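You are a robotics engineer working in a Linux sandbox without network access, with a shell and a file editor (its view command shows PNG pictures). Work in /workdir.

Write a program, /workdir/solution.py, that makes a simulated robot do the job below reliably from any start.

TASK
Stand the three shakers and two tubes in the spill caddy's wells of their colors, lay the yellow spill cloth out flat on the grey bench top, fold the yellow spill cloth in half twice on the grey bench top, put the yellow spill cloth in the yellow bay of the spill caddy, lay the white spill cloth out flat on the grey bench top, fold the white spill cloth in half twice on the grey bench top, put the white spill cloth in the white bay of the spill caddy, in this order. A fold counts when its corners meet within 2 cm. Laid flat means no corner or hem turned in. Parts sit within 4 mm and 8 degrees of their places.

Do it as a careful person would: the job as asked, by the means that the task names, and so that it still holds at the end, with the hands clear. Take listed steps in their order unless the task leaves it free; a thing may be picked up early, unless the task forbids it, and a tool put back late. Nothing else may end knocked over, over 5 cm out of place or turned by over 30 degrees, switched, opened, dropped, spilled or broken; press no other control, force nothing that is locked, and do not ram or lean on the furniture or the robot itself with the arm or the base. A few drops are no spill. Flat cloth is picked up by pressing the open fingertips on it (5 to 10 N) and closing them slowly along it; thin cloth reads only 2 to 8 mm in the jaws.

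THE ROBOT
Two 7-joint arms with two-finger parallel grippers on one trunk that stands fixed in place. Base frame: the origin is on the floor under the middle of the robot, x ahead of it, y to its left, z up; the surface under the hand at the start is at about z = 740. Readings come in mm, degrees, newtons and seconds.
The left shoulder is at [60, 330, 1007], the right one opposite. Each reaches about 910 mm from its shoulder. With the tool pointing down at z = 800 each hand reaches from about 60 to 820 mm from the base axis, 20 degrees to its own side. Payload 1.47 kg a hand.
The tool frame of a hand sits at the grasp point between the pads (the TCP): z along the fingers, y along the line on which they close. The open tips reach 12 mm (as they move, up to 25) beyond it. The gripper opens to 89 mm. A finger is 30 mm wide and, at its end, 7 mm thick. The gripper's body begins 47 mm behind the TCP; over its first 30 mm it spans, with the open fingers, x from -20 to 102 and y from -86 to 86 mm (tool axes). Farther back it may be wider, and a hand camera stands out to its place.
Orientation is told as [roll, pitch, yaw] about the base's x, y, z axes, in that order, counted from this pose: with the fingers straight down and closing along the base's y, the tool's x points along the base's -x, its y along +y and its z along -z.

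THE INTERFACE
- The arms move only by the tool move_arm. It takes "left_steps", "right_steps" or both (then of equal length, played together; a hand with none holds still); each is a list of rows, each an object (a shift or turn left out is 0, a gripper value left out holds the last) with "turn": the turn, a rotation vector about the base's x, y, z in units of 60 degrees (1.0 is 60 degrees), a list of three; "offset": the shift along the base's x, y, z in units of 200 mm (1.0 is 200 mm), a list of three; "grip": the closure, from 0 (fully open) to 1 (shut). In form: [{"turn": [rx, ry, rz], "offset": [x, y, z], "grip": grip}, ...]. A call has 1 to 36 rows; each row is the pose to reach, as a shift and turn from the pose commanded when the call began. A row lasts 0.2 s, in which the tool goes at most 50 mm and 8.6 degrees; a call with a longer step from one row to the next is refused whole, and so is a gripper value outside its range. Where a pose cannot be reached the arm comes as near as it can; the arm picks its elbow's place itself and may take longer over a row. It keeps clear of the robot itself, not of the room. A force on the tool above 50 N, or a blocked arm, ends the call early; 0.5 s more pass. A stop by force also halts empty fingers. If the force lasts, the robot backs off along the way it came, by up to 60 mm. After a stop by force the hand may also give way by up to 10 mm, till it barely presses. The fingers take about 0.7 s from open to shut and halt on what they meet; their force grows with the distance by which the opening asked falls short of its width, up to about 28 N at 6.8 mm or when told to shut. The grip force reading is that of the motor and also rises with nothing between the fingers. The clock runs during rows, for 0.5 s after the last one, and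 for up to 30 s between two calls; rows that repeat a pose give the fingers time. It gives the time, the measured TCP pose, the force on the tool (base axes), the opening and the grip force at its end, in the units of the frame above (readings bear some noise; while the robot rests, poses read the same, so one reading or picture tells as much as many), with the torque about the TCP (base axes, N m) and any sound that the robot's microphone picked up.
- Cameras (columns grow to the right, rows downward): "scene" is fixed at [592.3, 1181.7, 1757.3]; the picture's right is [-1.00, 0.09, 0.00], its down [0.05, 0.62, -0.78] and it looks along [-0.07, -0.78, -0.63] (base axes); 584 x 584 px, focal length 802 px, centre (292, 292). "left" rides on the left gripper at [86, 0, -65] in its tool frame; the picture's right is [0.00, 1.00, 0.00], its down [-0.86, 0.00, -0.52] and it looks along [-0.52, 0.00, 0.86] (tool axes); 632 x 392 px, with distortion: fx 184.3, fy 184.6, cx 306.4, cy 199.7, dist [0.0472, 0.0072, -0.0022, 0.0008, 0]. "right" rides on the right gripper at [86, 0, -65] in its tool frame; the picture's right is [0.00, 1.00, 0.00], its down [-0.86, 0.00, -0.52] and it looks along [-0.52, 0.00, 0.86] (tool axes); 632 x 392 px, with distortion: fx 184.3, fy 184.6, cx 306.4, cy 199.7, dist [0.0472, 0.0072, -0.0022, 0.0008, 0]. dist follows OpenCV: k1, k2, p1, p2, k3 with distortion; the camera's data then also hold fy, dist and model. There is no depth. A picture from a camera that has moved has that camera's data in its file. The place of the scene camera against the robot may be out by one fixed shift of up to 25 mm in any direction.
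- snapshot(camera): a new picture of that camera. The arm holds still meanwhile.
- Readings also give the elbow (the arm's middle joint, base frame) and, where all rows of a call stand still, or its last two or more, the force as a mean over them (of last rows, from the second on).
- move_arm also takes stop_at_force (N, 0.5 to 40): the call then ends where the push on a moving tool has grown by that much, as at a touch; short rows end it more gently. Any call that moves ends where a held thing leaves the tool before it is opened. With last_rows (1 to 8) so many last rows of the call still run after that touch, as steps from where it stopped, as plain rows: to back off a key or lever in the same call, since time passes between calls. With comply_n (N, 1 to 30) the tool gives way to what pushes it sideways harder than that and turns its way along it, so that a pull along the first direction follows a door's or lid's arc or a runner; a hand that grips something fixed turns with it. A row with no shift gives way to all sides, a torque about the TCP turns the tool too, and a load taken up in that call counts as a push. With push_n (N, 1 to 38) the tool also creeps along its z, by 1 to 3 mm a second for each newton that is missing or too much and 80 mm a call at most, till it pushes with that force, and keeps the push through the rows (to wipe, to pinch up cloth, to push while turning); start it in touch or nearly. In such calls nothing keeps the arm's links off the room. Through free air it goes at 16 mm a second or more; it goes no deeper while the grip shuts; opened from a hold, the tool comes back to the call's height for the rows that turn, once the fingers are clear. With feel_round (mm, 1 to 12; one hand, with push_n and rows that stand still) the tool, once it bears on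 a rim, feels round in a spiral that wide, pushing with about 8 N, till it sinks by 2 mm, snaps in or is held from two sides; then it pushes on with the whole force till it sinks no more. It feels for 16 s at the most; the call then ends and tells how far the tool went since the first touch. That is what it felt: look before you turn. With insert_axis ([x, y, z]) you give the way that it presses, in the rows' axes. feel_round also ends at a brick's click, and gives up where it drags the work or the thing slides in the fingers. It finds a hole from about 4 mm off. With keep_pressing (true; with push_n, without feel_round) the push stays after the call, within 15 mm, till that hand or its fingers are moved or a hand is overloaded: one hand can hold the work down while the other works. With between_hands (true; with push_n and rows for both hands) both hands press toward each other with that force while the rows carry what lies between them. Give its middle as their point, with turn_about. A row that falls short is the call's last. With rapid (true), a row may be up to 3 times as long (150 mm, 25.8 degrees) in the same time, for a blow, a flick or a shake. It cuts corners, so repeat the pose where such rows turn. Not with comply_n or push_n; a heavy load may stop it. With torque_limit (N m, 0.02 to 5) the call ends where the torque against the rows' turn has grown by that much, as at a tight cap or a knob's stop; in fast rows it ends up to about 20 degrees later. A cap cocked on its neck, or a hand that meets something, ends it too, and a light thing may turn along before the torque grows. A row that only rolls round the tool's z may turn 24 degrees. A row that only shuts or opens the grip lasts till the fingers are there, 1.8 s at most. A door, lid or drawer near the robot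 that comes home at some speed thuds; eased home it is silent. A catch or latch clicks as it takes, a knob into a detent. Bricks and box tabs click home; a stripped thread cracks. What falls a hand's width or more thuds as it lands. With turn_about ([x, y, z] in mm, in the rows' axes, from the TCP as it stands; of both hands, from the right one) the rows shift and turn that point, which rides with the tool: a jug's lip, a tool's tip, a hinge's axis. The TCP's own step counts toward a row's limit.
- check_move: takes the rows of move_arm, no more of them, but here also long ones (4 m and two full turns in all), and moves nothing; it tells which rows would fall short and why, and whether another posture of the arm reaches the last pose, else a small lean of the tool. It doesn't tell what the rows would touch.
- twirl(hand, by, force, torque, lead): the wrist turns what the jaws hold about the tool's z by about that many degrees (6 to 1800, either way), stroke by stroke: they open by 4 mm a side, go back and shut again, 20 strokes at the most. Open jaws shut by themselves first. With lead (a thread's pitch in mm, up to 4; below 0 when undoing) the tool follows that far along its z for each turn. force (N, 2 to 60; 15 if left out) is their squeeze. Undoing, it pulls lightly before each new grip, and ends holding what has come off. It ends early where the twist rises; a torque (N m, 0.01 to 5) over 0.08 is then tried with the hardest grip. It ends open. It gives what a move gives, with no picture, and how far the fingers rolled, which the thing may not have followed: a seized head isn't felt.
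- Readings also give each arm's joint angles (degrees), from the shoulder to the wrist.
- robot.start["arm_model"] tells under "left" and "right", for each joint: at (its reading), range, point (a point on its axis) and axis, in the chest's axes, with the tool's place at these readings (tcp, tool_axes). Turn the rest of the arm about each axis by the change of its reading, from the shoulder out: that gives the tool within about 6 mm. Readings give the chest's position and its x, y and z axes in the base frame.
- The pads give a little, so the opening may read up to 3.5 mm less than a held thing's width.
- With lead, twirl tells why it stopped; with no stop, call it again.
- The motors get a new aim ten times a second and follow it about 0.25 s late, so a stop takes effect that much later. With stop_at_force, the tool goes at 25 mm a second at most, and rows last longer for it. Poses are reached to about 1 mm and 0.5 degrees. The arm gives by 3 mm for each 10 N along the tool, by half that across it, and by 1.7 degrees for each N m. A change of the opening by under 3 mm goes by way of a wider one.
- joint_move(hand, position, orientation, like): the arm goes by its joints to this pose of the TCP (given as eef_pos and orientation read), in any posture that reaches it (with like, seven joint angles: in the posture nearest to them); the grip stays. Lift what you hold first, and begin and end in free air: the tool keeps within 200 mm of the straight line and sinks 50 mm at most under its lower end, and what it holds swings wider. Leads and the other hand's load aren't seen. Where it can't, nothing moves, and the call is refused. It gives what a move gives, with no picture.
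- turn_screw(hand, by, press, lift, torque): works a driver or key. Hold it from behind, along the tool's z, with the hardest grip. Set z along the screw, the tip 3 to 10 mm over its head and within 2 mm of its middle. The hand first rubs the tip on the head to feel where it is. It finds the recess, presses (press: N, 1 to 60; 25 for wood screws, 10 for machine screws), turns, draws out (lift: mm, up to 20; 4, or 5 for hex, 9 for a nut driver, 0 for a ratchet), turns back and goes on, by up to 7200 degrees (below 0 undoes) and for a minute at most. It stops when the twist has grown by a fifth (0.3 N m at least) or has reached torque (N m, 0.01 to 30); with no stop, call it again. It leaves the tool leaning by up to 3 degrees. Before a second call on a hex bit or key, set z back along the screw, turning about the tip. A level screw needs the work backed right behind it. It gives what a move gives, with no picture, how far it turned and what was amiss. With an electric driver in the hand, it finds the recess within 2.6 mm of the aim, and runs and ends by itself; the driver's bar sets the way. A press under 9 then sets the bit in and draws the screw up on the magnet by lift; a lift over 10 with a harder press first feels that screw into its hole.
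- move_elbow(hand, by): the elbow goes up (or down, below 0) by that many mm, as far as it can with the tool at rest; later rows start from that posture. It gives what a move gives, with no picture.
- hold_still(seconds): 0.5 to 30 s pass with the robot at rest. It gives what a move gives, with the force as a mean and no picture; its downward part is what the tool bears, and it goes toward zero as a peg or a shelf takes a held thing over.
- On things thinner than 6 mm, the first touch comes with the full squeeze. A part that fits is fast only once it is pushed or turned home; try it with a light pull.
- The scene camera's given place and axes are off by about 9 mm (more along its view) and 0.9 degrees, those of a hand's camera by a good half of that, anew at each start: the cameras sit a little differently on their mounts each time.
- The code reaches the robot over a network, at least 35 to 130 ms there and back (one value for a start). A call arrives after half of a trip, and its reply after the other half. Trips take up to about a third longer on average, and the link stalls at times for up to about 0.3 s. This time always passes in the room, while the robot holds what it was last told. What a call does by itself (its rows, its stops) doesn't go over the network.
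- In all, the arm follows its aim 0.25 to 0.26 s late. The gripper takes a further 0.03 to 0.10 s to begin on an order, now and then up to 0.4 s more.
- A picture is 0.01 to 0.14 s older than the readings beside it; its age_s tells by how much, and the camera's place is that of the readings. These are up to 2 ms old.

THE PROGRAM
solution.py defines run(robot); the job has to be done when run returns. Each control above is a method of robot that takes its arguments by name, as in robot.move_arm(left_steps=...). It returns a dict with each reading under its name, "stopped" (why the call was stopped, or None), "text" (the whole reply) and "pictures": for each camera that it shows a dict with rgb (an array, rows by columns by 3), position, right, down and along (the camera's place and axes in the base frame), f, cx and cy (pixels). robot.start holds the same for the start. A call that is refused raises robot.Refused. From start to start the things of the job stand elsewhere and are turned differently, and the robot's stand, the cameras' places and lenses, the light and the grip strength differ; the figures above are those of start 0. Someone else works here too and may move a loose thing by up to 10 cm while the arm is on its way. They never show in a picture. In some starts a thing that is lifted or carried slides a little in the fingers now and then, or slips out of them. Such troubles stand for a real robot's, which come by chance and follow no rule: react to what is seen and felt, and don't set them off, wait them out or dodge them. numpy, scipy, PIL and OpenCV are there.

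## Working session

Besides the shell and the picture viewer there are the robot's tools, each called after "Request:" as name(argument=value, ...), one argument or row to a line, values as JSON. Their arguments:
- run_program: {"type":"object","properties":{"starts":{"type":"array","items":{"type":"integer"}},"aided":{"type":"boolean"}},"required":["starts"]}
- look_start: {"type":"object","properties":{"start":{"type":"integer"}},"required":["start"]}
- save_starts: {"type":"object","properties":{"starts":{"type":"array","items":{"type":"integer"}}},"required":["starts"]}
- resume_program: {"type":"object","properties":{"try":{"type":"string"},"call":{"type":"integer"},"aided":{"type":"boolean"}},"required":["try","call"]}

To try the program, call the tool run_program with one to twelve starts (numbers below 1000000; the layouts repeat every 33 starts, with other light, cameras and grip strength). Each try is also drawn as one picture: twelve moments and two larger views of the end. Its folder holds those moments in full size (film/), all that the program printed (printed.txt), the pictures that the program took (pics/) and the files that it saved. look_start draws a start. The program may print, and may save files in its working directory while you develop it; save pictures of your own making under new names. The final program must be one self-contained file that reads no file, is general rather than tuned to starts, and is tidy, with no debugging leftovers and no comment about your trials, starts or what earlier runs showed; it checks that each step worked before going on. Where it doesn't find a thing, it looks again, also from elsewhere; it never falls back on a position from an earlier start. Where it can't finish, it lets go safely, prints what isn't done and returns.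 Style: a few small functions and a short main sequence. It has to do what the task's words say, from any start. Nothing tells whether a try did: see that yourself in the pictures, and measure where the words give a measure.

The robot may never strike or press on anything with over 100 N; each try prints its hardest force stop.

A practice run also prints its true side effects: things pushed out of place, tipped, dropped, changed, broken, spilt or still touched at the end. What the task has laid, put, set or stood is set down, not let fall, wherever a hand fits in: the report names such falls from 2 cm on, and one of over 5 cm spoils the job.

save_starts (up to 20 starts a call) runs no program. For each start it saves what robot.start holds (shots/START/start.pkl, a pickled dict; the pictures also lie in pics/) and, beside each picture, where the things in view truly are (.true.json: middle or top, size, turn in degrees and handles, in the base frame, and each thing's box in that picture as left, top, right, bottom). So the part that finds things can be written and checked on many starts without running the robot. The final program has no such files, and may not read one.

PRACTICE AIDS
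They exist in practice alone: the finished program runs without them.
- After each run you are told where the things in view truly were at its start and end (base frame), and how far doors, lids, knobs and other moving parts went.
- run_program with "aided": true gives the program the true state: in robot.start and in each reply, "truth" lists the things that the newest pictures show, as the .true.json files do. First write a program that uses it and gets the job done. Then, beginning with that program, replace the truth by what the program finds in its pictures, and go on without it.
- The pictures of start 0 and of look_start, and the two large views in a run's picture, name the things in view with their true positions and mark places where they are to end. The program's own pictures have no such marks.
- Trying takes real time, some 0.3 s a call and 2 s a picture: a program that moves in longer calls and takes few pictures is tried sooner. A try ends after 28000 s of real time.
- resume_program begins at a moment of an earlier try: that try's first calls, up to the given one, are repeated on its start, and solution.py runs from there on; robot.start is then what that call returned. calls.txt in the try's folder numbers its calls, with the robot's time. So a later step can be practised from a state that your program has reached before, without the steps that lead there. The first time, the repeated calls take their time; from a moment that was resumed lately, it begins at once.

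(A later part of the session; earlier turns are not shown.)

```bash
cd /workdir; cat dev/parts/10_core.py dev/parts/20_view.py dev/parts/30_find.py
```

```text
"""Stock the spill caddy: stand the bottles in their wells, then flatten, fold and stow both cloths.

A hand pose is [x, y, z, turn, lean_x, lean_y] in mm and degrees: `turn` is the compass direction of
the hand's camera side, and `lean` is the way and angle by which the fingers point off straight down.
"""
import collections
import itertools
import math

import cv2
import numpy as np
from scipy import ndimage, optimize
from scipy.spatial.transform import Rotation

LEFT, RIGHT = "left", "right"
HANDS = (LEFT, RIGHT)
SIDE = {LEFT: 1.0, RIGHT: -1.0}
BENCH = 740.0
TIP = 24.5                  # the nearly shut fingertips reach this far beyond the TCP
FULL_OPEN = 88.6
TRAVEL = 990.0              # TCP height at which a hand, or a bottle in it, clears everything


class Trouble(Exception):
    """A step did not work out."""


# ---------------------------------------------------------------- geometry

def unit(v):
    return np.asarray(v, float) / max(np.linalg.norm(v), 1e-9)


def perp(v):
    return np.array([-v[1], v[0]])


def heading(v):
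    return math.degrees(math.atan2(v[1], v[0]))


def towards(degrees):
    return np.array([math.cos(math.radians(degrees)), math.sin(math.radians(degrees))])


def wrap(degrees):
    return (degrees + 180.0) % 360.0 - 180.0


def gap(a, b):
    return float(np.linalg.norm(np.asarray(a)[:2] - np.asarray(b)[:2]))


def pose(xy, z, turn, lean=(0.0, 0.0)):
    return np.array([xy[0], xy[1], z, turn, lean[0], lean[1]], float)


def raised(p, dz):
    return p + [0, 0, dz, 0, 0, 0]


def at_height(p, z):
    return raised(p, z - p[2])


def tool_axes(p):
    c, s = towards(p[3])
    lean = Rotation.from_rotvec([p[5], -p[4], 0.0], degrees=True).as_matrix()
    return lean @ np.array([[c, s, 0.0], [s, -c, 0.0], [0.0, 0.0, -1.0]])


# ---------------------------------------------------------------- the arms

UPPER_ARM, FOREARM, WRIST_OFFSET, WRIST_TO_TCP = 297.7, 351.2, 76.0, 247.0
FOREARM_KINK = math.radians(12.8)


def shoulder(hand):
    return np.array([60.0, 330.0 * SIDE[hand], 1007.0])


def bearing(hand, xy):
    return heading(np.asarray(xy)[:2] - shoulder(hand)[:2])


def wrist_turn(hand, xy, direction):
    """The value of `turn` for that direction which lies within the wrist's range at xy."""
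    return bearing(hand, xy) + wrap(direction - bearing(hand, xy))


def slack(hand, p):
    """How far (roughly in mm) a pose is from the arm's limits with the elbow up; below 0 is out of reach."""
    axes = tool_axes(p)
    z, radial = axes[:, 2], np.zeros(3)
    for _ in range(3):
        span = p[:3] - WRIST_TO_TCP * z - WRIST_OFFSET * radial - shoulder(hand)
        length, along, level = np.linalg.norm(span), unit(span), unit([*perp(span), 0.0])
        cosine = (FOREARM ** 2 + length ** 2 - UPPER_ARM ** 2) / (2 * FOREARM * length)
        droop = math.acos(np.clip(cosine, -1, 1)) + FOREARM_KINK
        under = math.cos(droop) * np.cross(level, along) - math.sin(droop) * along
        twist = math.atan(z @ level / (z @ under + math.copysign(0.1, z @ under)))
        radial = unit(np.cross(z, math.cos(twist) * level - math.sin(twist) * under))
    roll = math.degrees(math.atan2(np.cross(axes[:, 0], radial) @ z, axes[:, 0] @ radial))
    nominal = p[3] - bearing(hand, p)
    roll = nominal + wrap(roll - nominal)
    return min(UPPER_ARM + FOREARM - 3 - length, length - 165, 2 * (163 - abs(roll)), 3 * (68 - abs(math.degrees(twist))))


def way_slack(hand, poses):
    """The least slack along straight moves through the poses."""
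    halves = [(a + b) / 2 for a, b in zip(poses, poses[1:])]
    return min(slack(hand, p) for p in [*poses, *halves])


def closure(opening):
    return float(np.clip(1 - opening / FULL_OPEN, 0, 1))


class Rig:
    """The robot, with its latest readings and the corrections found for its hand cameras."""

    def __init__(self, robot):
        self.robot = robot
        self.pose, self.aim = {}, {}
        self.mount = {hand: np.zeros(6) for hand in HANDS}
        self.balance = {hand: np.ones(3) for hand in HANDS}
        self.sweep_shifts = itertools.cycle([(0, 0), (-50, 60), (-20, -70)])
        self.note(robot.start, dict.fromkeys(HANDS))

    def note(self, reply, aims):
        """Takes in a reply; `aims` gives the poses that were commanded, or None where the robot chose its own."""
        self.reply = reply
        for hand in HANDS:
            axes = Rotation.from_euler("xyz", reply[hand + "_orientation"], degrees=True).as_matrix() * [-1, 1, -1]
            lean = unit(axes[:2, 2]) * math.degrees(math.acos(np.clip(-axes[2, 2], -1, 1)))
            upright = tool_axes(pose((0, 0), 0, 0, lean)).T @ axes[:, 0]
            place = reply[hand + "_eef_pos"]
            rough = bearing(hand, place) + SIDE[hand] * reply[hand + "_joint angles"][6]
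            self.pose[hand] = np.array([*place, rough + wrap(-heading(upright) - rough), *lean])
        for hand, aim in aims.items():
            kept = aim is not None and not reply.get("stopped") and np.linalg.norm(aim - self.pose[hand]) < 6
            self.aim[hand] = 0.8 * aim + 0.2 * self.pose[hand] if kept else self.pose[hand].copy()

    def opening(self, hand):
        return self.reply[hand + "_opening"]

    def force(self, hand):
        return np.array(self.reply[hand + "_contact_force"])

    def moment(self, hand):
        return np.array(self.reply[hand + "_moment"])

    def play(self, paths, openings, **options):
        """One call of the robot: a row for each pose of the paths ({hand: poses}), with those openings."""
        steps = {}
        for hand, path in paths.items():
            start, back = self.aim[hand], tool_axes(self.aim[hand]).T
            steps[hand + "_steps"] = [
                {"offset": ((p - start)[:3] / 200).tolist(),
                 "turn": (Rotation.from_matrix(tool_axes(p) @ back).as_rotvec(degrees=True) / 60).tolist(),
                 **({} if opening is None else {"grip": closure(opening)})} for p, opening in zip(path, openings)]
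        self.note(self.robot.move_arm(**steps, **options),
                  {hand: None if "push_n" in options else path[-1] for hand, path in paths.items()})

    def move(self, ways, step=42.0, opening=None, settle=0, **options):
        """Moves hands together along straight legs ({hand: pose or poses}); tells whether they arrived."""
        ways = {hand: np.vstack([self.aim[hand], way]) for hand, way in ways.items()}
        legs = np.stack([np.diff(way, axis=0) for way in ways.values()])
        counts = np.maximum(np.linalg.norm(legs[..., :3], axis=2) / step, np.linalg.norm(legs[..., 3:], axis=2) / 7.5)
        marks = np.r_[0, np.cumsum(np.maximum(np.ceil(counts.max(axis=0)), 1))]
        ticks = np.arange(1, marks[-1] + 1 + settle)
        paths = {hand: np.stack([np.interp(ticks, marks, way[:, k]) for k in range(6)], 1) for hand, way in ways.items()}
        done = 0
        while done < len(ticks):
            swing = np.max([abs(path[done:, 3] - self.pose[hand][3]) for hand, path in paths.items()], axis=0)
            end = done + max(1, min(36, int(np.sum(np.maximum.accumulate(swing) < (75 if swing.max() > 95 else 96)))))
            self.play({hand: path[done:end] for hand, path in paths.items()}, itertools.repeat(opening), **options)
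            if self.reply["stopped"] or any(np.linalg.norm(self.pose[hand] - path[end - 1]) > 22 for hand, path in paths.items()):
                return False
            for hand in ways:
                self.centre_elbow(hand)
            done = end
        return True

    def centre_elbow(self, hand):
        """Brings a raised arm's elbow back over the line from its shoulder to its wrist, away from the walls."""
        p, joints = self.pose[hand], self.reply[hand + "_joint angles"]
        direction = bearing(hand, p[:3] - WRIST_TO_TCP * tool_axes(p)[:, 2])
        aside = (self.reply[hand + "_elbow"] - shoulder(hand))[:2] @ perp(towards(direction))
        try:
            if p[2] > TRAVEL - 45 and gap(p, (400, 0)) < 400 and abs(joints[2]) > 65 and self.opening(hand) > 45:
                upright = [-SIDE[hand] * direction, 10, 0, joints[3], 0, joints[5], joints[6]]
                self.note(self.robot.joint_move(hand=hand, position=p[:3].tolist(), like=[float(angle) for angle in upright],
                                                orientation=self.reply[hand + "_orientation"]), {hand: self.aim[hand]})
            elif p[2] > BENCH + 130 and abs(aside) > 65:
                self.note(self.robot.move_elbow(hand=hand, by=150), {hand: self.aim[hand]})
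        except self.robot.Refused as refusal:
            print("REFUSED", refusal)  #DEV
            pass

    def fingers(self, hands, openings, stance=lambda opening: 0.0, **options):
        """Takes the jaws through those openings; `stance` tells how the hands' poses change with the opening."""
        ahead = [*openings[1:], openings[-1]]
        self.play({hand: [self.aim[hand] + stance(opening) - stance(self.opening(hand)) for opening in ahead] for hand in hands},
                  openings, **options)

    def look(self, hand):
        picture = self.robot.snapshot(camera=hand)["pictures"][hand]
        return View(picture, self.mount[hand], self.balance[hand], self.pose[hand], self.opening(hand))


# ---------------------------------------------------------------- pictures

CAMERA_IN_TOOL = np.array([86.0, 0.0, -65.0])


class Grid:
    """A level raster over the bench: the first index runs along x, the second along y."""

    def __init__(self, low, high, step):
        self.low, self.step = np.array(low[:2], float), step
        counts = np.round((np.array(high[:2]) - self.low) / step).astype(int) + 1
        self.xy = self.low + step * np.stack(np.indices(counts), -1)

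    @classmethod
    def around(cls, centre, reach, step):
        return cls(np.array(centre[:2]) - reach, np.array(centre[:2]) + reach, step)

    def at(self, z):
        return np.dstack([self.xy, np.full(self.xy.shape[:2], float(z))])

    def place(self, index):
        return self.low + self.step * np.asarray(index, float)

    def peak(self, score):
        """Place and height of the highest point of a score map, finer than the raster."""
        index = np.array(np.unravel_index(np.argmax(score), score.shape))
        fine = index.astype(float)
        for axis, d in enumerate(np.eye(2, dtype=int)):
            if 0 < index[axis] < score.shape[axis] - 1:
                a, b, c = (score[tuple(index + k * d)] for k in (-1, 0, 1))
                fine[axis] += 0.5 * (a - c) / min(a - 2 * b + c, -1e-9)
        return self.place(fine), float(score.max())


BENCH_GRID = Grid((150, -950), (1100, 750), 4.0)


def box_corners(x, y, z):
    return np.array(list(itertools.product(x, y, z)), float)


class View:
    """One picture of a hand camera; `mount` and `balance` are that camera's corrections."""

    def __init__(self, picture, mount, balance, hand_pose, opening):
        self.picture, self.mount, self.balance = picture, mount, balance
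        self.rgb = np.asarray(picture["rgb"], np.float32)
        self.clear = np.zeros(self.rgb.shape[:2], np.uint8)
        self.clear[2:-2, 2:-2] = 1
        half, parts = opening / 2, [box_corners((-40, 46), (-75, 75), (-62, -42))]
        for side in (-1, 1):
            parts.append(box_corners((-21, 21), (side * (half - 7), side * (half + 19)), (-25, 22 if half > 40 else 31)))
            parts.append(box_corners((-24, 24), (side * (half - 7), side * (half + 44)), (-60, -14)))
        for part in parts:
            outline = self.pixels(hand_pose[:3] + part @ tool_axes(hand_pose).T, np.zeros(6))
            cv2.fillConvexPoly(self.clear, cv2.convexHull(outline.astype(np.int32)), 0)

    def frame(self, mount=None):
        mount = self.mount if mount is None else mount
        axes = np.stack([self.picture[k] for k in ("right", "down", "along")], 1)
        return self.picture["position"] + axes @ mount[:3], axes @ Rotation.from_rotvec(mount[3:], degrees=True).as_matrix()

    @property
    def place(self):
        return self.frame()[0]

    def pixels(self, points, mount=None):
        place, axes = self.frame(mount)
        local = (points - place) @ axes
        depth = np.maximum(local[..., 2], 1e-3)
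        x, y = np.clip(local[..., 0] / depth, -2.5, 2.5), np.clip(local[..., 1] / depth, -2.5, 2.5)
        k1, k2, p1, p2, k3 = self.picture.get("dist", np.zeros(5))
        r2 = x * x + y * y
        radial = 1 + r2 * (k1 + r2 * (k2 + r2 * k3))
        u = x * radial + 2 * p1 * x * y + p2 * (r2 + 2 * x * x)
        v = y * radial + p1 * (r2 + 2 * y * y) + 2 * p2 * x * y
        f = self.picture["f"]
        return np.stack([f * u + self.picture["cx"], self.picture.get("fy", f) * v + self.picture["cy"]], -1)

    def sample(self, points):
        """Colours at a 2-D array of points, balanced so that the bench is grey, and which points are in sight."""
        uv = self.pixels(points).astype(np.float32)
        rgb = cv2.remap(self.rgb, uv, None, cv2.INTER_CUBIC, borderMode=cv2.BORDER_REPLICATE)
        return (np.clip(rgb, 1, 255) * self.balance).astype(np.float32), cv2.remap(self.clear, uv, None, cv2.INTER_NEAREST) > 0

    def steepness(self, points):
        """Cosine of the angle between the line of sight and straight down."""
        rays = self.place - points
        return rays[..., 2] / np.linalg.norm(rays, axis=-1)


def hue_and_saturation(rgb):
    hsv = cv2.cvtColor(rgb, cv2.COLOR_RGB2HSV)
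    return hsv[..., 0], hsv[..., 1]


HUES = {"red": (3, 13, 0.38), "orange": (27, 11, 0.45), "yellow": (50, 13, 0.33),
        "green": (125, 35, 0.28), "blue": (220, 20, 0.30), "purple": (280, 28, 0.26)}


def coloured(rgb, colour):
    hue, saturation = hue_and_saturation(rgb)
    if colour == "black":
        value = rgb.max(-1)
        surroundings = cv2.morphologyEx(value, cv2.MORPH_CLOSE, np.ones((25, 25), np.uint8))
        usual = np.median(value[value > 0.5 * np.percentile(value, 90)])
        return (value < 0.68 * np.minimum(surroundings, 1.12 * usual)) & (saturation < 0.3)
    middle, spread, least = HUES[colour]
    return (abs(wrap(hue - middle)) < spread) & (saturation > least) & (rgb.max(-1) > 25)


def warmth(rgb):
    """Log ratio of red to blue: zero on the bench, whatever the shade, and above it on white cloth."""
    return np.log(rgb[..., 0] / rgb[..., 2])


def mosaic(views, grid, z, feature):
    """Mean of a feature over the views, each counting by how steeply it looks; and where any of them sees."""
    points = grid.at(z)
    total, weights = 0.0, 0.0
    for view in views:
        rgb, seen = view.sample(points)
        weight = seen * np.maximum(view.steepness(points) - 0.35, 0) ** 4
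        total, weights = total + weight * feature(rgb), weights + weight
    return (total / np.maximum(weights, 1e-12)).astype(np.float32), weights > 0


def biggest_blob(mask):
    labels, count = ndimage.label(mask)
    return labels == 1 + np.argmax(np.bincount(labels.ravel(), minlength=2)[1:]) if count else mask


def edge_match(view, centre, feature, shape, search):
    """Slides an outline over the level of `centre`, to where the feature steps up most on entering it.

    shape(offsets) gives the signed distance from the outline and which parts of it count.
    Returns the place and the height of the step, which is zero if the outline is out of sight.
    """
    size, step = 36.0, 0.75
    distance, used = shape(Grid.around((0, 0), size, step).xy)
    kernel = (-distance * np.exp(-distance ** 2 / 4.5) * used).astype(np.float32)
    grid = Grid.around(centre, size + step * round(search / step), step)
    rgb, seen = view.sample(grid.at(centre[2]))
    total = abs(kernel).sum()
    score = cv2.matchTemplate(feature(rgb).astype(np.float32), kernel * 2 / total, cv2.TM_CCORR)
    hidden = cv2.matchTemplate((~seen).astype(np.float32), abs(kernel) / total, cv2.TM_CCORR)
    inner = Grid(grid.low + size, grid.xy[-1, -1] - size, step)
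    place, strength = inner.peak(score * (hidden < 0.02))
    inside = abs(place - centre[:2]).max() < step * (round(search / step) - 0.6)
    return np.array([*place, centre[2]]), strength * inside


def camera_over(xy, height, turn, lean):
    """The hand pose that puts its camera at that height above xy."""
    p = pose((0, 0), 0, turn, lean * towards(turn))
    p[:3] = np.array([xy[0], xy[1], height]) - tool_axes(p) @ CAMERA_IN_TOOL
    return p


# ---------------------------------------------------------------- finding the bench, the caddy and the bottles

RIM, FLOOR = BENCH + 32.0, BENCH + 4.0
CADDY_HALF = np.array([124.0, 182.0])
LABEL_HALF = 60.0
BAYS = {"yellow": (-30.0, -90.0), "white": (-30.0, 90.0)}
BOTTLES = {                 # radius, height, place of its well in the caddy
    "green": (12.0, 80.0, (92.0, 146.0)),
    "black": (16.0, 80.0, (92.0, 82.0)),
    "purple": (21.0, 95.0, (92.0, 12.0)),
    "blue": (21.0, 95.0, (92.0, -65.5)),
    "orange": (21.0, 95.0, (92.0, -143.5)),
}
RING_WIDTH = 8.0            # a well's coloured ring ends this far outside its bottle


def balance_colours(view):
    """Sets the camera's colour balance so that the bench under it comes out grey."""
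    rgb, seen = view.sample(Grid.around(view.place, 200, 4.0).at(BENCH))
    logs = np.log(rgb[seen])
    tints = logs - logs.mean(axis=1, keepdims=True)
    tints = tints[np.linalg.norm(tints - np.median(tints, axis=0), axis=1) < 0.13]
    cool = tints[:, 0] - tints[:, 2]
    view.balance *= np.exp(-np.median(tints[cool < np.percentile(cool, 25) + 0.03], axis=0))


def looks_like_bench(rgb):
    """Which cells of BENCH_GRID are as grey and as bright as the middle of the bench."""
    smooth = cv2.GaussianBlur(rgb, (0, 0), 1.0)
    grey = (abs(warmth(smooth)) < 0.06) & (hue_and_saturation(smooth)[1] < 0.08)
    middle = (abs(BENCH_GRID.xy - [500, 0]) < [200, 280]).all(-1)
    shade = smooth[..., 1] / np.median(smooth[middle][:, 1])
    return grey & (shade > 0.55) & (shade < 1.18)


def find_bench(views):
    """The lowest and the highest corner of the grey bench top."""
    grey, seen = mosaic(views, BENCH_GRID, BENCH, looks_like_bench)
    top = biggest_blob(ndimage.binary_opening((grey > 0.5) & seen, iterations=3))
    spans = [np.flatnonzero(top.sum(axis=1 - axis) > 25) for axis in (0, 1)]
    if not all(map(len, spans)):
        raise Trouble("the bench top is not in sight")
    return BENCH_GRID.place([s[0] for s in spans]), BENCH_GRID.place([s[-1] for s in spans])


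def on_caddy(caddy, local, z):
    """A point given in the caddy's own axes; a caddy is [x, y, turn]."""
    u = towards(caddy[2])
    return np.array([*(caddy[:2] + local[0] * u + local[1] * perp(u)), z])


def in_caddy_axes(caddy, xy):
    u = towards(caddy[2])
    return (xy - caddy[:2]) @ np.stack([u, perp(u)], 1)


def beyond_caddy(caddy, xy):
    """Distance of points from the caddy's outline, below zero inside."""
    over = abs(in_caddy_axes(caddy, xy)) - CADDY_HALF
    return np.linalg.norm(np.maximum(over, 0), axis=-1) + np.minimum(over.max(axis=-1), 0)


def spot_caddy(views):
    """The caddy's rough place, from the pattern of its red parts; None if it is not in sight."""
    red, seen = mosaic(views, BENCH_GRID, RIM - 12, lambda rgb: coloured(rgb, "red"))
    signed, offsets = (2 * red - 1) * seen, Grid.around((0, 0), 240, BENCH_GRID.step).xy
    found = []
    for turn in range(0, 360, 3):
        caddy = np.array([0.0, 0.0, turn])
        outside = beyond_caddy(caddy, offsets)
        pattern = np.where(outside < 0, 1.0, -1.0 * (outside < 24))
        for bay in BAYS.values():
            pattern[abs(in_caddy_axes(caddy, offsets) - bay).max(-1) < LABEL_HALF] = -1
        score = cv2.filter2D(signed, -1, (pattern / abs(pattern).sum()).astype(np.float32), borderType=cv2.BORDER_CONSTANT)
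        place, fit = BENCH_GRID.peak(score)
        found.append((fit, *place, turn))
    return np.array(max(found)[1:]) if max(found)[0] > 0.35 else None


def caddy_marks(view, caddy, search):
    """Well rings and label corners in the picture, each as (point in the caddy's axes, pixel)."""
    def not_red(rgb):
        return (rgb[..., 1:].max(-1) - 0.45 * rgb[..., 0]) / np.median(rgb[..., 0])

    def ring(radius):
        return lambda xy: (np.linalg.norm(xy, axis=-1) - radius, 1.0)

    def corner(signs):
        def shape(xy):
            out = in_caddy_axes(np.array([0, 0, caddy[2]]), xy) * signs
            return out.max(-1), out.min(-1) > -28
        return shape

    marks = [((*well, RIM), ring(radius + RING_WIDTH), 0.07) for radius, _, well in BOTTLES.values()]
    marks += [((*(bay + LABEL_HALF * signs), FLOOR), corner(signs), 0.25)
              for bay in BAYS.values() for signs in np.array(list(itertools.product((-1, 1), repeat=2)))]
    found = []
    for local, shape, least in marks:
        point = on_caddy(caddy, local, local[2])
        if view.steepness(point) > 0.62:
            point, strength = edge_match(view, point, not_red, shape, search)
            if strength > least:
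                found.append((local, view.pixels(point)))
    return found


def fit_caddy(views, caddy, calibrate=False):
    """The caddy's exact place from its marks, or None; `calibrate` also corrects the camera's mount."""
    mount = views[0].mount
    for search in (15, 6):
        marks = [(view, *mark) for view in views for mark in caddy_marks(view, caddy, search)]
        if len(marks) < (12 if calibrate else 3):
            return None

        def misfit(x):
            errors = [view.pixels(on_caddy(x, local, local[2]), x[3:] if calibrate else None) - pixel for view, local, pixel in marks]
            return np.r_[np.ravel(errors), 0.25 * x[3:] / [4, 4, 4, 0.5, 0.5, 0.5] if calibrate else []]

        x = np.r_[caddy, mount] if calibrate else caddy
        for scale in (3.0, 0.4):
            x = optimize.least_squares(misfit, x, loss="cauchy", f_scale=scale).x
        caddy = x[:3]
        if calibrate:
            mount[:] = x[3:]
    agreeing = np.linalg.norm(misfit(x)[:2 * len(marks)].reshape(-1, 2), axis=1) < 1.3
    fit_caddy.debug = (len(marks), agreeing.sum(), np.median(abs(misfit(x))), marks)  #DEV
    return caddy if agreeing.sum() >= max(3, 0.55 * len(marks)) else None


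def spot_cap(views, colour, top, grid, allowed=True):
    """Where a cap of that colour best fills its disc at that height and ends on its far side; and how well."""
    radius, points = BOTTLES[colour][0], grid.at(top)
    offsets = np.linalg.norm(Grid.around((0, 0), grid.step * round((radius + 4) / grid.step), grid.step).xy, axis=-1)
    disc = (offsets < radius - 1.5).astype(np.float32)
    total, weights = 0.0, 0.0
    for view in views:
        rgb, seen = view.sample(points)
        mask = (coloured(rgb, colour) & seen).astype(np.float32)
        away = np.arctan2(grid.xy[..., 1] - view.place[1], grid.xy[..., 0] - view.place[0])
        index, beyond = np.indices(mask.shape, np.float32), 0.0
        for turn in np.radians([-100, -50, 0, 50, 100]):
            shifted = index + (radius + 6) / grid.step * np.stack([np.cos(away + turn), np.sin(away + turn)])
            beyond = beyond + ndimage.map_coordinates(mask, shifted, order=1) / 5
        weight = ndimage.binary_erosion(seen, disc) * np.maximum(view.steepness(points) - 0.4, 0) ** 2
        total, weights = total + weight * (cv2.filter2D(mask, -1, disc / disc.sum()) ** 2 - 0.65 * beyond), weights + weight
    return grid.peak(ndimage.gaussian_filter(total / (weights + 0.004) * allowed, 0.7))


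def pale(rgb):
    grey = hue_and_saturation(rgb)[1] < 0.2
    return grey & (rgb[..., 1] > 1.1 * np.median(rgb[grey][:, 1])) if grey.any() else grey


def spot_fallen(views, colour, grid, allowed=True):
    """Where a bottle best seems to lie, as [x, y, direction from its foot to its cap]; and how well."""
    radius, height, _ = BOTTLES[colour]
    cap = mosaic(views, grid, BENCH + radius, lambda rgb: coloured(rgb, colour))[0]
    body = mosaic(views, grid, BENCH + radius, lambda rgb: coloured(rgb, colour) | pale(rgb))[0]
    offsets, found = Grid.around((0, 0), 72, grid.step).xy, []

    def contrast(feature, outside, counted):
        inner, outer = outside < -1.5, (outside > 3) & (outside < 11) & counted
        return cv2.filter2D(feature, -1, (inner / inner.sum() - outer / outer.sum()).astype(np.float32))

    for turn in np.arange(0, 360, 2 * grid.step):
        along, across = offsets @ towards(turn), abs(offsets @ perp(towards(turn))) - radius
        score = contrast(cap, np.maximum(abs(along - height / 2 + 7) - 7, across), along > height / 2 - 14)
        score = score + contrast(body, np.maximum(abs(along) - height / 2, across), True)
        place, fit = grid.peak(score / 2 * allowed)
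        found.append((fit, *place, turn))
    return np.array(max(found)[1:]), max(found)[0]


def measure_cap(view, colour, top, near):
    """The exact middle of a cap within reach of `near`, or None."""
    rough, fit = spot_cap([view], colour, top, Grid.around(near, 150, 2.0))
    if fit < 0.5:
        return None
    radius, away = BOTTLES[colour][0], rough - view.place[:2]
    own = np.median(view.sample(Grid.around(rough, radius / 2, 1.0).at(top))[0], axis=(0, 1))
    key = -own if colour == "black" else own - own.mean()

    def far_rim(xy):
        r = np.linalg.norm(xy, axis=-1)
        return r - radius, (xy @ unit(away) > -0.3 * r) | (np.linalg.norm(away) < radius)

    point, strength = edge_match(view, np.array([*rough, top]), lambda rgb: rgb @ key / (key @ key), far_rim, 10)
    return point[:2] if strength > 0.12 else rough if fit > 0.75 else None
```

```bash
cd /workdir; cat dev/parts/40_room.py dev/parts/60_outline.py
```

```text
# ---------------------------------------------------------------- keeping track of the room

PARKED = {hand: pose((400, 370 * SIDE[hand]), 1030, 0) for hand in HANDS}
SURVEY = [
    {LEFT: pose((430, 380), 1070, 0, (14, 0)), RIGHT: pose((480, -330), 1080, 0, (18, 0))},
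    {LEFT: pose((620, 230), 1070, 0, (40, 0)), RIGHT: pose((620, -150), 1070, 0, (40, 0))},
    {LEFT: pose((400, 260), 1070, 0, (14, 0)), RIGHT: pose((430, -30), 1070, 0, (14, 0))},
]


def other(hand):
    return LEFT if hand == RIGHT else RIGHT


def hand_boxes(opening):
    """Lowest and highest corners of boxes that hold the hand, in the tool's axes."""
    half = opening / 2
    return np.array([[(-16, -half - 12, -15), (16, half + 12, TIP)],
                     [(-20, -half - 42, -47), (20, half + 42, -15)],
                     [(-25, -80, -80), (105, 80, -47)],
                     [(-70, -55, -300), (105, 55, -77)]], float)


class Room:
    """Where the bench, the caddy and the bottles were last seen."""

    def __init__(self):
        self.low = self.high = self.caddy = self.bare = self.zone = None
        self.cloths = {}
        self.chance = np.random.default_rng(0)
        self.bottles = {}           # colour: [x, y] if standing, [x, y, direction] if fallen, None if not known
        self.seated = set()
        self.misses = []            # (colour, place) of sightings that a close look did not bear out

    def well(self, colour):
        return on_caddy(self.caddy, BOTTLES[colour][2], RIM)[:2]

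    def inside(self, xy):
        """Distance of points from the edge of the bench, below zero outside."""
        return np.minimum(xy - self.low, self.high - xy).min(axis=-1)

    def obstacles(self, without):
        cells = Grid((-120, -178), (120, 178), 178 / 15).xy.reshape(-1, 2)
        in_bay = np.any([(abs(cells - bay) < 86).all(-1) for bay in BAYS.values()], axis=0)
        points = [on_caddy(self.caddy, cell, RIM) for cell in cells[~in_bay]]
        for colour, (radius, height, _) in BOTTLES.items():
            xy = self.well(colour) if colour in self.seated else self.bottles.get(colour)
            if xy is not None and colour != without:
                points += [[*(xy[:2] + radius * towards(a)), z] for a in range(0, 360, 30) for z in np.linspace(BENCH, FLOOR + height, 7)]
        return np.array(points)

    def clearance(self, p, opening, obstacles):
        """The least distance of the hand from the obstacles and from the walls behind and right of the bench."""
        axes, boxes = tool_axes(p), hand_boxes(opening)
        local = ((obstacles - p[:3]) @ axes)[:, None]
        apart = np.linalg.norm(np.maximum(np.maximum(boxes[:, 0] - local, local - boxes[:, 1]), 0), axis=-1).min()
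        corners = p[:3] + np.vstack([box_corners(*box.T) for box in boxes]) @ axes.T
        return min(apart, self.high[0] - corners[:, 0].max() - 10, corners[:, 1].min() - self.low[1] - 10)


def rise(rig):
    """Brings low hands straight up, and inward as far as their reach asks."""
    for hand in HANDS:
        if rig.pose[hand][2] < TRAVEL - 50:
            up = at_height(rig.pose[hand], TRAVEL - 40)
            while slack(hand, up) < min(0, slack(hand, rig.pose[hand])) and gap(up, shoulder(hand)) > 550:
                up[:2] -= 10 * towards(bearing(hand, up))
            rig.move({hand: [at_height(rig.pose[hand], max(rig.pose[hand][2], 890)), up]})


def travel(rig, hand, goal, **options):
    """Takes one hand to a pose in free air, with the other one out of its way."""
    idle = rig.aim[other(hand)]
    if gap(idle, PARKED[other(hand)]) > 20:
        rig.move({other(hand): [at_height(idle, max(idle[2], 890)), PARKED[other(hand)]]})
    return rig.move({hand: goal}, settle=2, **options)


def look_at(rig, hand, xy, height, turn=0.0, opening=FULL_OPEN):
    """A picture from as nearly above xy as the hand reaches; `turn` counts from the arm's own direction."""
    direction = bearing(hand, xy)
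    choices = (camera_over(xy - back * towards(direction), height, direction + turn * share, lean)
               for back in range(0, 400, 25) for share in (1, 0.6) for lean in (14, 24, 34, 44))
    travel(rig, hand, next((p for p in choices if slack(hand, p) > 8), PARKED[hand]), opening=opening)
    return rig.look(hand)


def sweep(rig):
    """Pictures of the whole bench from both hands, each time from somewhat different places."""
    rise(rig)
    views, shift = [], next(rig.sweep_shifts)
    for stop in SURVEY:
        rig.move({hand: p + [*shift, 0, 0, 0, 0] for hand, p in stop.items()}, opening=FULL_OPEN, settle=2)
        views += [rig.look(hand) for hand in HANDS]
    return views


def first_survey(rig, room):
    """Finds the bench and the caddy, and corrects the right camera's mount on the caddy's marks."""
    views = sweep(rig)
    for view in views[-2:]:
        balance_colours(view)
    room.low, room.high = find_bench(views)
    for _ in range(3):
        rough = spot_caddy(views)
        if rough is not None:
            spot = on_caddy(rough, (50, 0), RIM)[:2]
            close = [look_at(rig, RIGHT, spot, height, turn) for height, turn in ((1040, -100), (1020, 0), (1040, 100))]
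            room.caddy = fit_caddy([view for view in views[1::2] + close], rough, calibrate=True)
            if room.caddy is not None:
                return note_things(room, views + close)
        views = sweep(rig)
    raise Trouble("the spill caddy was not found")


def note_things(room, views):
    room.bare = mosaic(views, BENCH_GRID, BENCH, looks_like_bench)[0] > 0.5
    for colour in BAYS:
        mask = cloth_mask(views, room, colour, BENCH_GRID)[0]
        if mask.any():
            room.cloths[colour] = BENCH_GRID.xy[mask].mean(axis=0)
    for colour in BOTTLES.keys() - room.seated:
        allowed = (room.inside(BENCH_GRID.xy) > 25) & (BENCH_GRID.xy[..., 0] > room.low[0] + 60 * (colour == "black"))
        for place in [place for name, place in room.misses if name == colour]:
            allowed = allowed * np.where(np.linalg.norm(BENCH_GRID.xy - place[:2], axis=-1) < 25, 0.6, 1.0)
        place, fit = spot_cap(views, colour, BENCH + BOTTLES[colour][1], BENCH_GRID, allowed)
        if fit < 0.42:
            lying, lying_fit = spot_fallen(views, colour, BENCH_GRID, allowed)
            place, fit = (lying, lying_fit) if lying_fit > fit + 0.28 else (place, fit)
        room.bottles[colour] = place if fit > 0.15 else None


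def survey(rig, room):
    views = sweep(rig)
    rough = spot_caddy(views)
    if rough is not None and np.linalg.norm(wrap(rough - room.caddy)) > 8:
        room.caddy = rough
    note_things(room, views)


def caddy_in_place(room, view):
    """Whether the picture shows the caddy where it was; small shifts are taken over."""
    exact = fit_caddy([view], room.caddy)
    if exact is not None:
        room.caddy = exact
        return True
    marks = caddy_marks(view, room.caddy, 5)
    return any(gap(view.pixels(on_caddy(room.caddy, local, local[2])), pixel) < 1.5 for local, pixel in marks)


def find_caddy(rig, room, opening):
    """Looks for the caddy from above, with whatever the right hand holds."""
    for height, turn in ((1080, 0), (1110, 70), (1110, -70)):
        view = look_at(rig, RIGHT, room.caddy[:2], height, turn, opening)
        rough = spot_caddy([view])
        if rough is not None:
            exact = fit_caddy([view], rough)
            room.caddy = rough if exact is None else exact
            if exact is not None:
                return


# ---------------------------------------------------------------- seeing a cloth

SHEET = 250.0               # side of a spill cloth
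CLOTH = BENCH + 3.0


def yellowness(rgb):
    hue = hue_and_saturation(rgb)[0]
    return (1 - rgb[..., 2] / rgb[..., 1]) * (abs(hue - 52) < 20) / 0.7


def whiteness(rgb):
    smooth = cv2.GaussianBlur(rgb, (0, 0), 1.0)
    vivid = ndimage.binary_dilation(hue_and_saturation(smooth)[1] > 0.24, iterations=2)
    level = 3 * warmth(smooth) + np.log(rgb[..., 1])
    dull = ~vivid & (rgb[..., 1] > 0.5 * np.median(rgb[..., 1]))
    return (level - np.percentile(level[dull], 42)) * ~vivid / 0.45 if dull.any() else 0 * level


CLOTH_FEATURES = {"yellow": yellowness, "white": whiteness}
Corner = collections.namedtuple("Corner", "place back ahead angle flaw index")


class Outline:
    """The rim of a cloth as seen from above: points 1 mm apart, anticlockwise, and its corners."""

    def __init__(self, mask, grid):
        contour = max(cv2.findContours(mask.astype(np.uint8), cv2.RETR_EXTERNAL, cv2.CHAIN_APPROX_NONE)[0], key=len)
        loop = ndimage.gaussian_filter1d(grid.place(contour[:, 0, ::-1]), 1.2, axis=0, mode="wrap")
        loop = np.vstack([loop, loop[:1]])
        run = np.r_[0, np.cumsum(np.linalg.norm(np.diff(loop, axis=0), axis=1))]
        self.points = np.stack([np.interp(np.arange(run[-1]), run, loop[:, k]) for k in (0, 1)], 1)
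        self.area, self.centre = mask.sum() * grid.step ** 2, grid.xy[mask].mean(axis=0)
        self.corners = [self.corner(index) for index in self.bends()]

    def depth(self, xy):
        """How far a point lies inside the outline; below zero outside."""
        return cv2.pointPolygonTest(self.points.astype(np.float32), (float(xy[0]), float(xy[1])), True)

    def between(self, first, second):
        """The points from one corner anticlockwise to another."""
        return np.roll(self.points, -first.index, 0)[:(second.index - first.index) % len(self.points) + 1]

    def bends(self, reach=22):
        back, ahead = (np.roll(self.points, k, 0) - self.points for k in (reach, -reach))
        angles = np.degrees(np.arctan2(ahead[:, 0] * back[:, 1] - ahead[:, 1] * back[:, 0], (back * ahead).sum(1))) % 360
        return np.flatnonzero((angles < 140) & (angles == ndimage.minimum_filter1d(angles, 2 * reach + 1, mode="wrap")))

    def corner(self, index):
        """The bend at that point; its flaw is near zero if it is sharp and square, like a corner of the cloth."""
        lines = []
        for sign in (-1, 1):
            side = self.points.take(index + sign * np.arange(8, 42), axis=0, mode="wrap")
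            direction = np.linalg.svd(side - side.mean(0))[2][0]
            lines += [side.mean(0), direction * np.sign(direction @ (side[-1] - side[0]))]
        start, back, end, ahead = lines
        tip = start + back * np.linalg.lstsq(np.c_[back, -ahead], end - start, rcond=None)[0][0]
        blunt = np.linalg.norm(self.points - tip, axis=1).min()
        angle = math.degrees(math.acos(np.clip(back @ ahead, -1, 1)))
        flaw = abs(angle - 88) / 16 + max(blunt - 2, 0) / 4
        return Corner(tip if blunt < 6 else self.points[index], back, ahead, angle, flaw, index)

    def box(self):
        """The smallest rectangle round the cloth: its middle, the direction of its long side, and both sides."""
        middle, sides, turn = cv2.minAreaRect(self.points.astype(np.float32))
        return np.array(middle), towards(turn + 90 * (sides[1] > sides[0])), max(sides), min(sides)


def cloth_mask(views, room, colour, grid):
    """The cells covered by that cloth, and the cells that are in sight."""
    feature, seen = mosaic(views, grid, CLOTH, CLOTH_FEATURES[colour])
    valid = seen & (beyond_caddy(room.caddy, grid.xy) > 2) & (room.inside(grid.xy) > (14 if colour == "white" else -80))
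    bare = (valid & ~ndimage.binary_dilation(feature > 0.45, iterations=int(12 / grid.step))).astype(np.float32)
    blur = lambda image: cv2.GaussianBlur(image, (0, 0), 45 / grid.step)
    mask = valid & (feature - blur(feature * bare) / (blur(bare) + 0.02) > 0.45)
    mask = ndimage.binary_fill_holes(ndimage.binary_closing(mask, iterations=2))
    return biggest_blob(ndimage.binary_opening(mask)), seen


def see_cloth(rig, room, colour):
    """The cloth's outline, from as many pictures as it takes to see all round it."""
    views, spot = [], room.cloths[colour]
    for attempt in range(6):
        hand = RIGHT if gap(room.cloths[colour], shoulder(RIGHT)) < 760 and room.cloths[colour][1] < room.zone[1] + 170 else LEFT
        views.append(look_at(rig, hand, spot, 1120))
        grid = Grid.around(room.cloths[colour], 330, 1.5)
        mask, seen = cloth_mask(views, room, colour, grid)
        if mask.sum() * grid.step ** 2 < 3000:
            survey(rig, room)
            views, spot = [], room.cloths[colour]
            continue
        room.cloths[colour] = grid.xy[mask].mean(axis=0)
        unseen = ndimage.binary_dilation(mask, iterations=4) & ~seen
        if not unseen.any() or len(views) == 3:
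            return report(Outline(mask, grid), views, colour)  #DEV
        spot = (grid.xy[biggest_blob(unseen)].mean(axis=0) * 2 + room.cloths[colour]) / 3
    raise Trouble(f"the {colour} cloth was not found")


def report(o, views, colour):  #DEV
    import glob  #DEV
    g = Grid.around(o.centre, 210, 1.25); im = np.dstack([mosaic(views, g, CLOTH, lambda r: r[..., k])[0] for k in (2, 1, 0)])  #DEV
    im = np.clip(im, 0, 255).astype("u1")[::-1, ::-1].copy(); px = lambda p: tuple(int(v) for v in ((g.xy[-1, -1] - p) / 1.25)[::-1])  #DEV
    for p in o.points[::12]: cv2.circle(im, px(p), 0, (0, 0, 255), 1)  #DEV
    for c in o.corners: cv2.putText(im, f"{c.angle:.0f}/{c.flaw:.1f}", px(c.place), 0, .4, (255, 0, 0), 1)  #DEV
    n = len(glob.glob("o_*.png")); b = o.box()  #DEV
    cv2.putText(im, f"{P.get('tag', '')} {o.area ** .5:.0f} {b[2]:.0f}x{b[3]:.0f}", (3, 330), 0, .5, (0, 0, 255), 1); cv2.imwrite(f"o_{n:02d}_{colour}.png", im)  #DEV
    print("SEE", n, colour, P.get("tag"), len(views), o.centre, f"side {o.area ** .5:.1f} box {b[2]:.1f} {b[3]:.1f}", [(round(c.angle), round(float(c.flaw), 1)) for c in o.corners])  #DEV
    return o  #DEV
P = {}  #DEV
```

```bash
cd /workdir; cat dev/parts/70_cloth.py
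```

```text
# ---------------------------------------------------------------- handling a cloth

LAYER = 2.2                 # thickness of one layer of cloth
PINCH = 50.0                # opening from which a pleat is pinched up
ABOVE = 880.0
OUT, HOME = np.array([1.0, 0.0]), np.array([-1.0, 0.0])


def tips_at(xy, height, turn, lean=(0.0, 0.0)):
    """The hand pose that has the middle between its fingertips at that height over the bench."""
    p = pose(xy, BENCH + 1 + height, turn, lean)
    p[:3] -= TIP * tool_axes(p)[:, 2]
    return p


def choose_zone(room, colour):
    """The middle of the free lane on the bench in which that cloth is laid out and folded."""
    xy = BENCH_GRID.xy[BENCH_GRID.xy[..., 0] < 680]
    right = max([room.low[1], *xy[beyond_caddy(room.caddy, xy) < 8][:, 1]])
    left = room.high[1] - (160 if colour == "yellow" else 20)
    y = (left + right) / 2 if left - right < 440 else np.clip(20, right + 220, left - 220)
    room.zone = np.array([room.low[0] + 200, y])


def holding(rig, hands):
    return all(rig.opening(hand) > 1.2 for hand in hands)


def keeping_still(side, least=10):
    """The stance for which the finger on that side stays where it is while the jaws move."""
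    return lambda opening: pose(-np.array(side) * max(opening, least) / 2, 0, 0)


def withdraw(rig, hands):
    """Draws open fingers back along the tool, then up."""
    clear = {hand: rig.aim[hand] - [*(45 * tool_axes(rig.aim[hand])[:, 2]), 0, 0, 0] for hand in hands}
    rig.move({hand: [p, pose(p, max(ABOVE + 40, p[2]), p[3])] for hand, p in clear.items()}, step=25)


def release(rig, hands, opening=PINCH, still=(0.0, 0.0)):
    """Lets go of the cloth, after lowering it if it still hangs from a hand."""
    aloft = [hand for hand in hands if holding(rig, [hand]) and rig.pose[hand][2] > BENCH + 85]
    if aloft:
        rig.move({hand: at_height(rig.aim[hand], ABOVE - 30) for hand in aloft}, step=25)
        rig.move({hand: at_height(rig.aim[hand], BENCH + 55) for hand in aloft}, step=12, stop_at_force=4)
    thickness = max(10, *(rig.opening(hand) for hand in hands))
    openings = [0, *np.linspace(thickness, opening, 6)[1:], opening] if any(still) else [opening]
    rig.fingers(hands, openings, keeping_still(still, thickness))
    withdraw(rig, hands)


def hover(rig, grips, width=PINCH):
    if len(grips) == 1:
        (hand, p), = grips.items()
        way = [at_height(p, TRAVEL - 30)] * (gap(p, rig.aim[hand]) > 150) + [at_height(p, ABOVE)]
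        travel(rig, hand, way, opening=width)
    else:
        rig.move({hand: [at_height(p, TRAVEL - 30), at_height(p, ABOVE)] for hand, p in grips.items()}, opening=width, settle=1)


def pinch(rig, grips, width=PINCH, force=7, still=(0.0, 0.0)):
    """Pinches up a pleat under each hovering hand; a hand that comes up empty tries again, wider and harder."""
    empty = dict(grips)
    for jaws, push in ((width, force), (width + 14, force + 3)):
        rig.move({hand: raised(p, 22) for hand, p in empty.items()}, step=25, settle=1, opening=jaws)
        rig.move(empty, step=6, stop_at_force=5)
        closing = np.linspace(jaws, 0, 9)[1:] if any(still) else [jaws / 2, 0]
        rig.fingers(list(empty), [jaws, jaws, jaws, *closing, 0], keeping_still(still), push_n=push)
        print("PINCH", jaws, push, [rig.opening(hand) for hand in grips])  #DEV
        empty = {hand: p for hand, p in grips.items() if not holding(rig, [hand])}
        if not empty:
            return True
        rig.move({hand: raised(rig.aim[hand], 24) for hand in empty})
    release(rig, list(grips))
    return False


def trail(end, direction, profile):
    """Poses that come to `end` in that direction; the profile gives how far back and how much higher each is."""
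    return [end + [*(-back * direction), up, 0, 0, 0] for back, up in profile]


def laying_way(end, direction, hang, run):
    """Poses that brush cloth hanging that far below the fingers over the bench, and trail it to `end`."""
    return trail(end, direction, [(run, hang + 22), (run - 15, hang - 12), (hang + 10, hang - 28), (30, 16), (0, 0)])


def easiest_grip(room, spots):
    """The handiest way to pinch at one of the (rating, spot, turn) given, as (hand, pose); or None."""
    options, obstacles = [], room.obstacles(None)
    for (rating, spot, turn), hand, flip, lean in itertools.product(spots, HANDS, (0, 180), (0, 15, 30)):
        p = tips_at(spot, LAYER + lean / 5, wrist_turn(hand, spot, turn + flip), lean * towards(bearing(hand, spot)))
        home = pose(room.zone, 900, p[3])
        reach = way_slack(hand, [p, at_height(p, TRAVEL - 30), home])
        if reach > 3 and room.inside(spot) > 30 and room.clearance(p, PINCH, obstacles) > 5:
            options.append((rating + lean / 20 - min(reach, 60) / 200, hand, p))
    return min(options, key=lambda option: option[0])[1:] if options else None


def slide_in(rig, room, outline):
    """Draws the cloth over the bench to the middle of the lane, by the rim that faces it."""
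    way = room.zone + [20, 0] - outline.centre
    rim = next(d for d in range(0, 400, 2) if outline.depth(outline.centre + d * unit(way)) < 0)
    grip = easiest_grip(room, [(back / 30, outline.centre + (rim - back) * unit(way), heading(way) + 90) for back in (32, 60)])
    if grip is None:
        raise Trouble("the cloth is out of reach")
    hand, p = grip
    hover(rig, {hand: p})
    if pinch(rig, {hand: p}):
        end = tips_at(p[:2] + way, 8, p[3])
        rig.move({hand: [raised(p, 10), raised(end, 4), end]}, step=30)
        release(rig, [hand], still=-unit(way))


def drag_out(rig, room, outline, corners):
    """Lifts the cloth by its best corner till it hangs free, and draws it out along the lane."""
    spots = []
    for corner in corners:
        inward = unit(corner.back + corner.ahead)
        spot = corner.place + inward * np.clip(27 / math.tan(math.radians(min(corner.angle, 120) / 2)) + 9, 32, 55)
        spots.append((doubt(corner) + room.chance.random() / 2, spot, heading(inward)))
    grip = easiest_grip(room, spots or [(0, outline.centre, 0)])
    if grip is None:
        raise Trouble("no corner of the cloth is within reach")
    hand, p = grip
    hover(rig, {hand: p})
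    if not pinch(rig, {hand: p}):
        return
    x, y = room.low[0] + 85, room.zone[1]
    turn = wrist_turn(hand, room.zone, 90 * SIDE[hand])
    lift = [at_height(p, 860), at_height(p, 950), pose((x + 290, y), 1090, turn, (20, 0))]
    if rig.move({hand: lift}, step=35, settle=3):
        rig.move({hand: [pose((x + 300, y), 1070, turn, (20, 0)), pose((x + 40, y), 810, turn), tips_at((x, y), 8, turn)]}, step=28)
    release(rig, [hand])


def doubt(corner):
    """Near zero for what looks like a free corner of the cloth; pointed tips mostly hide one."""
    return min(corner.flaw, 1.4 if corner.angle < 75 else 2.2)


def end_grip(outline, corner, side, chord, turning):
    """The spot nearest to a corner where both fingers, closing across the rim, stand on cloth; and the rim's way."""
    rim = side if side @ chord > 0.6 and corner.flaw < 1.5 else chord
    inward = turning * perp(rim)
    for along, deep in sorted(itertools.product(range(20, 84, 5), range(29, 60, 5)), key=lambda step: step[0] + 1.5 * step[1]):
        spot = corner.place + along * rim + deep * inward
        if all(outline.depth(spot + u * rim + v * inward) > 0 for u in (-8, 8) for v in (-25, 27)):
            return spot, heading(-rim)
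    return None


def hem_way(room, turns, width, direction):
    """The ways of both hands that lay a hanging sheet down along the lane."""
    end = room.low[0] + (105 if direction[0] < 0 else 365)
    ways = {hand: laying_way(tips_at((end, room.zone[1] + SIDE[hand] * width / 2), 7, turns[hand]), direction, 216, 290)
            for hand in HANDS}
    for way in ways.values():
        way[0][4] = way[1][4] = 8.0 * (direction[0] < 0)
    return ways


def edge_grips(room, outline, first, second):
    """Poses for both hands on the rim between two corners, their turns and the direction for laying it; or None.

    The sheet is laid toward the strip of cloth outside the grips, which would otherwise end up turned over.
    """
    chord = unit(second.place - first.place)
    ends = [end_grip(outline, first, first.ahead, chord, 1), end_grip(outline, second, second.back, -chord, -1)]
    if None in ends:
        return None
    width, obstacles = gap(ends[0][0], ends[1][0]), room.obstacles(None)
    for flips in ((0, 0), (180, 0), (0, 180)):
        splay = np.clip((135 + sum(flips) / 3.6 - width) / 3, 0, 20)
        for order, direction in sorted(((ends, HOME), (ends[::-1], OUT)), key=lambda way: way[0][1][0][1] - way[0][0][0][1] + 30 * way[1][0]):
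            line = unit(order[0][0] - order[1][0])
            swing = wrap(90 - heading(line))
            grips, turns = {}, {}
            for hand, (spot, outward), flip in zip(HANDS, order, flips):
                grips[hand] = tips_at(spot, LAYER + splay / 5, wrist_turn(hand, spot, outward + flip), -splay * SIDE[hand] * line)
                turns[hand] = grips[hand][3] + swing + wrap(90 * SIDE[hand] + flip - grips[hand][3] - swing)
            ways = hem_way(room, turns, max(width, 170), direction)
            if abs(swing) < 120 and splay < 20 and all(
                    way_slack(hand, [grips[hand], at_height(grips[hand], TRAVEL - 30), *ways[hand]]) > 0
                    and room.clearance(grips[hand], PINCH, obstacles) > 5 for hand in HANDS):
                return grips, turns, direction
    return None


def find_hem(room, outline):
    """A plan for lifting the cloth by the two corners that most likely end one hem, or None."""
    rated = []
    for first, second in itertools.permutations(outline.corners, 2):
        length = gap(first.place, second.place)
        outside = (first.place - outline.between(first, second)) @ perp(unit(second.place - first.place))
        if 150 < length < 285 and outside.max() < 45:
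            odd = doubt(first) + doubt(second) + abs(length - SHEET + 5) / 35 + (outside.max() - outside.min()) / 25
            rated.append((odd + room.chance.random() / 2, first, second))
    plans = (edge_grips(room, outline, first, second) for _, first, second in sorted(rated, key=lambda pair: pair[0]))
    return next((plan for plan in plans if plan is not None), None)


def lay_out(rig, room, grips, turns, direction):
    """Lifts the cloth by one hem with both hands, draws the hem taut and lays the sheet down."""
    hover(rig, grips)
    if not pinch(rig, grips, force=6):
        return
    start = hem_way(room, turns, gap(*grips.values()), direction)
    for hand, way in start.items():
        way[0][5] = -SIDE[hand] * np.linalg.norm(grips[hand][4:])
    if rig.move({hand: [at_height(grips[hand], 900), start[hand][0]] for hand in HANDS}, step=30, settle=3):
        rig.move({hand: way[0] for hand, way in hem_way(room, turns, SHEET - 20, direction).items()}, step=2.5, stop_at_force=1.5)
        width = gap(*rig.aim.values()) - 12
        print("taut", gap(*grips.values()), width, rig.force(LEFT), rig.force(RIGHT), direction, grips)  #DEV
        rig.move(hem_way(room, turns, width, direction), step=25)
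    release(rig, HANDS, still=-direction)


def is_flat(outline, least_side):
    _, _, length, width = outline.box()
    square = len(outline.corners) == 4 and all(corner.flaw < 1.5 and corner.angle < 106 for corner in outline.corners)
    return square and width > SHEET - 12 and outline.area > max(0.95 * length * width, least_side ** 2)


def flatten(rig, room, colour):
    """Lays the cloth out by its hems till it is flat; where that does not help, draws it out by one corner."""
    areas = []
    for _ in range(14):
        outline = see_cloth(rig, room, colour)
        if is_flat(outline, SHEET - 9.5 - 0.6 * sum(area > 0.88 * SHEET ** 2 for area in areas)):
            return outline
        areas.append(outline.area)
        stuck = len(areas) > 3 and areas[-1] < min(1.08 * max(areas[-4:-1]), 0.75 * SHEET ** 2)
        plan = None if stuck else find_hem(room, outline)
        if gap(outline.centre, room.zone) > 160:
            P["tag"] = "slide"  #DEV
            slide_in(rig, room, outline)
        elif plan is None:
            P["tag"] = "drag"  #DEV
            drag_out(rig, room, outline, outline.corners)
            areas.clear()
        else:
            P["tag"] = "lay"  #DEV
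            lay_out(rig, room, *plan)
        room.cloths[colour] = room.zone + [30, 0]
    raise Trouble(f"the {colour} cloth does not lie flat")
```

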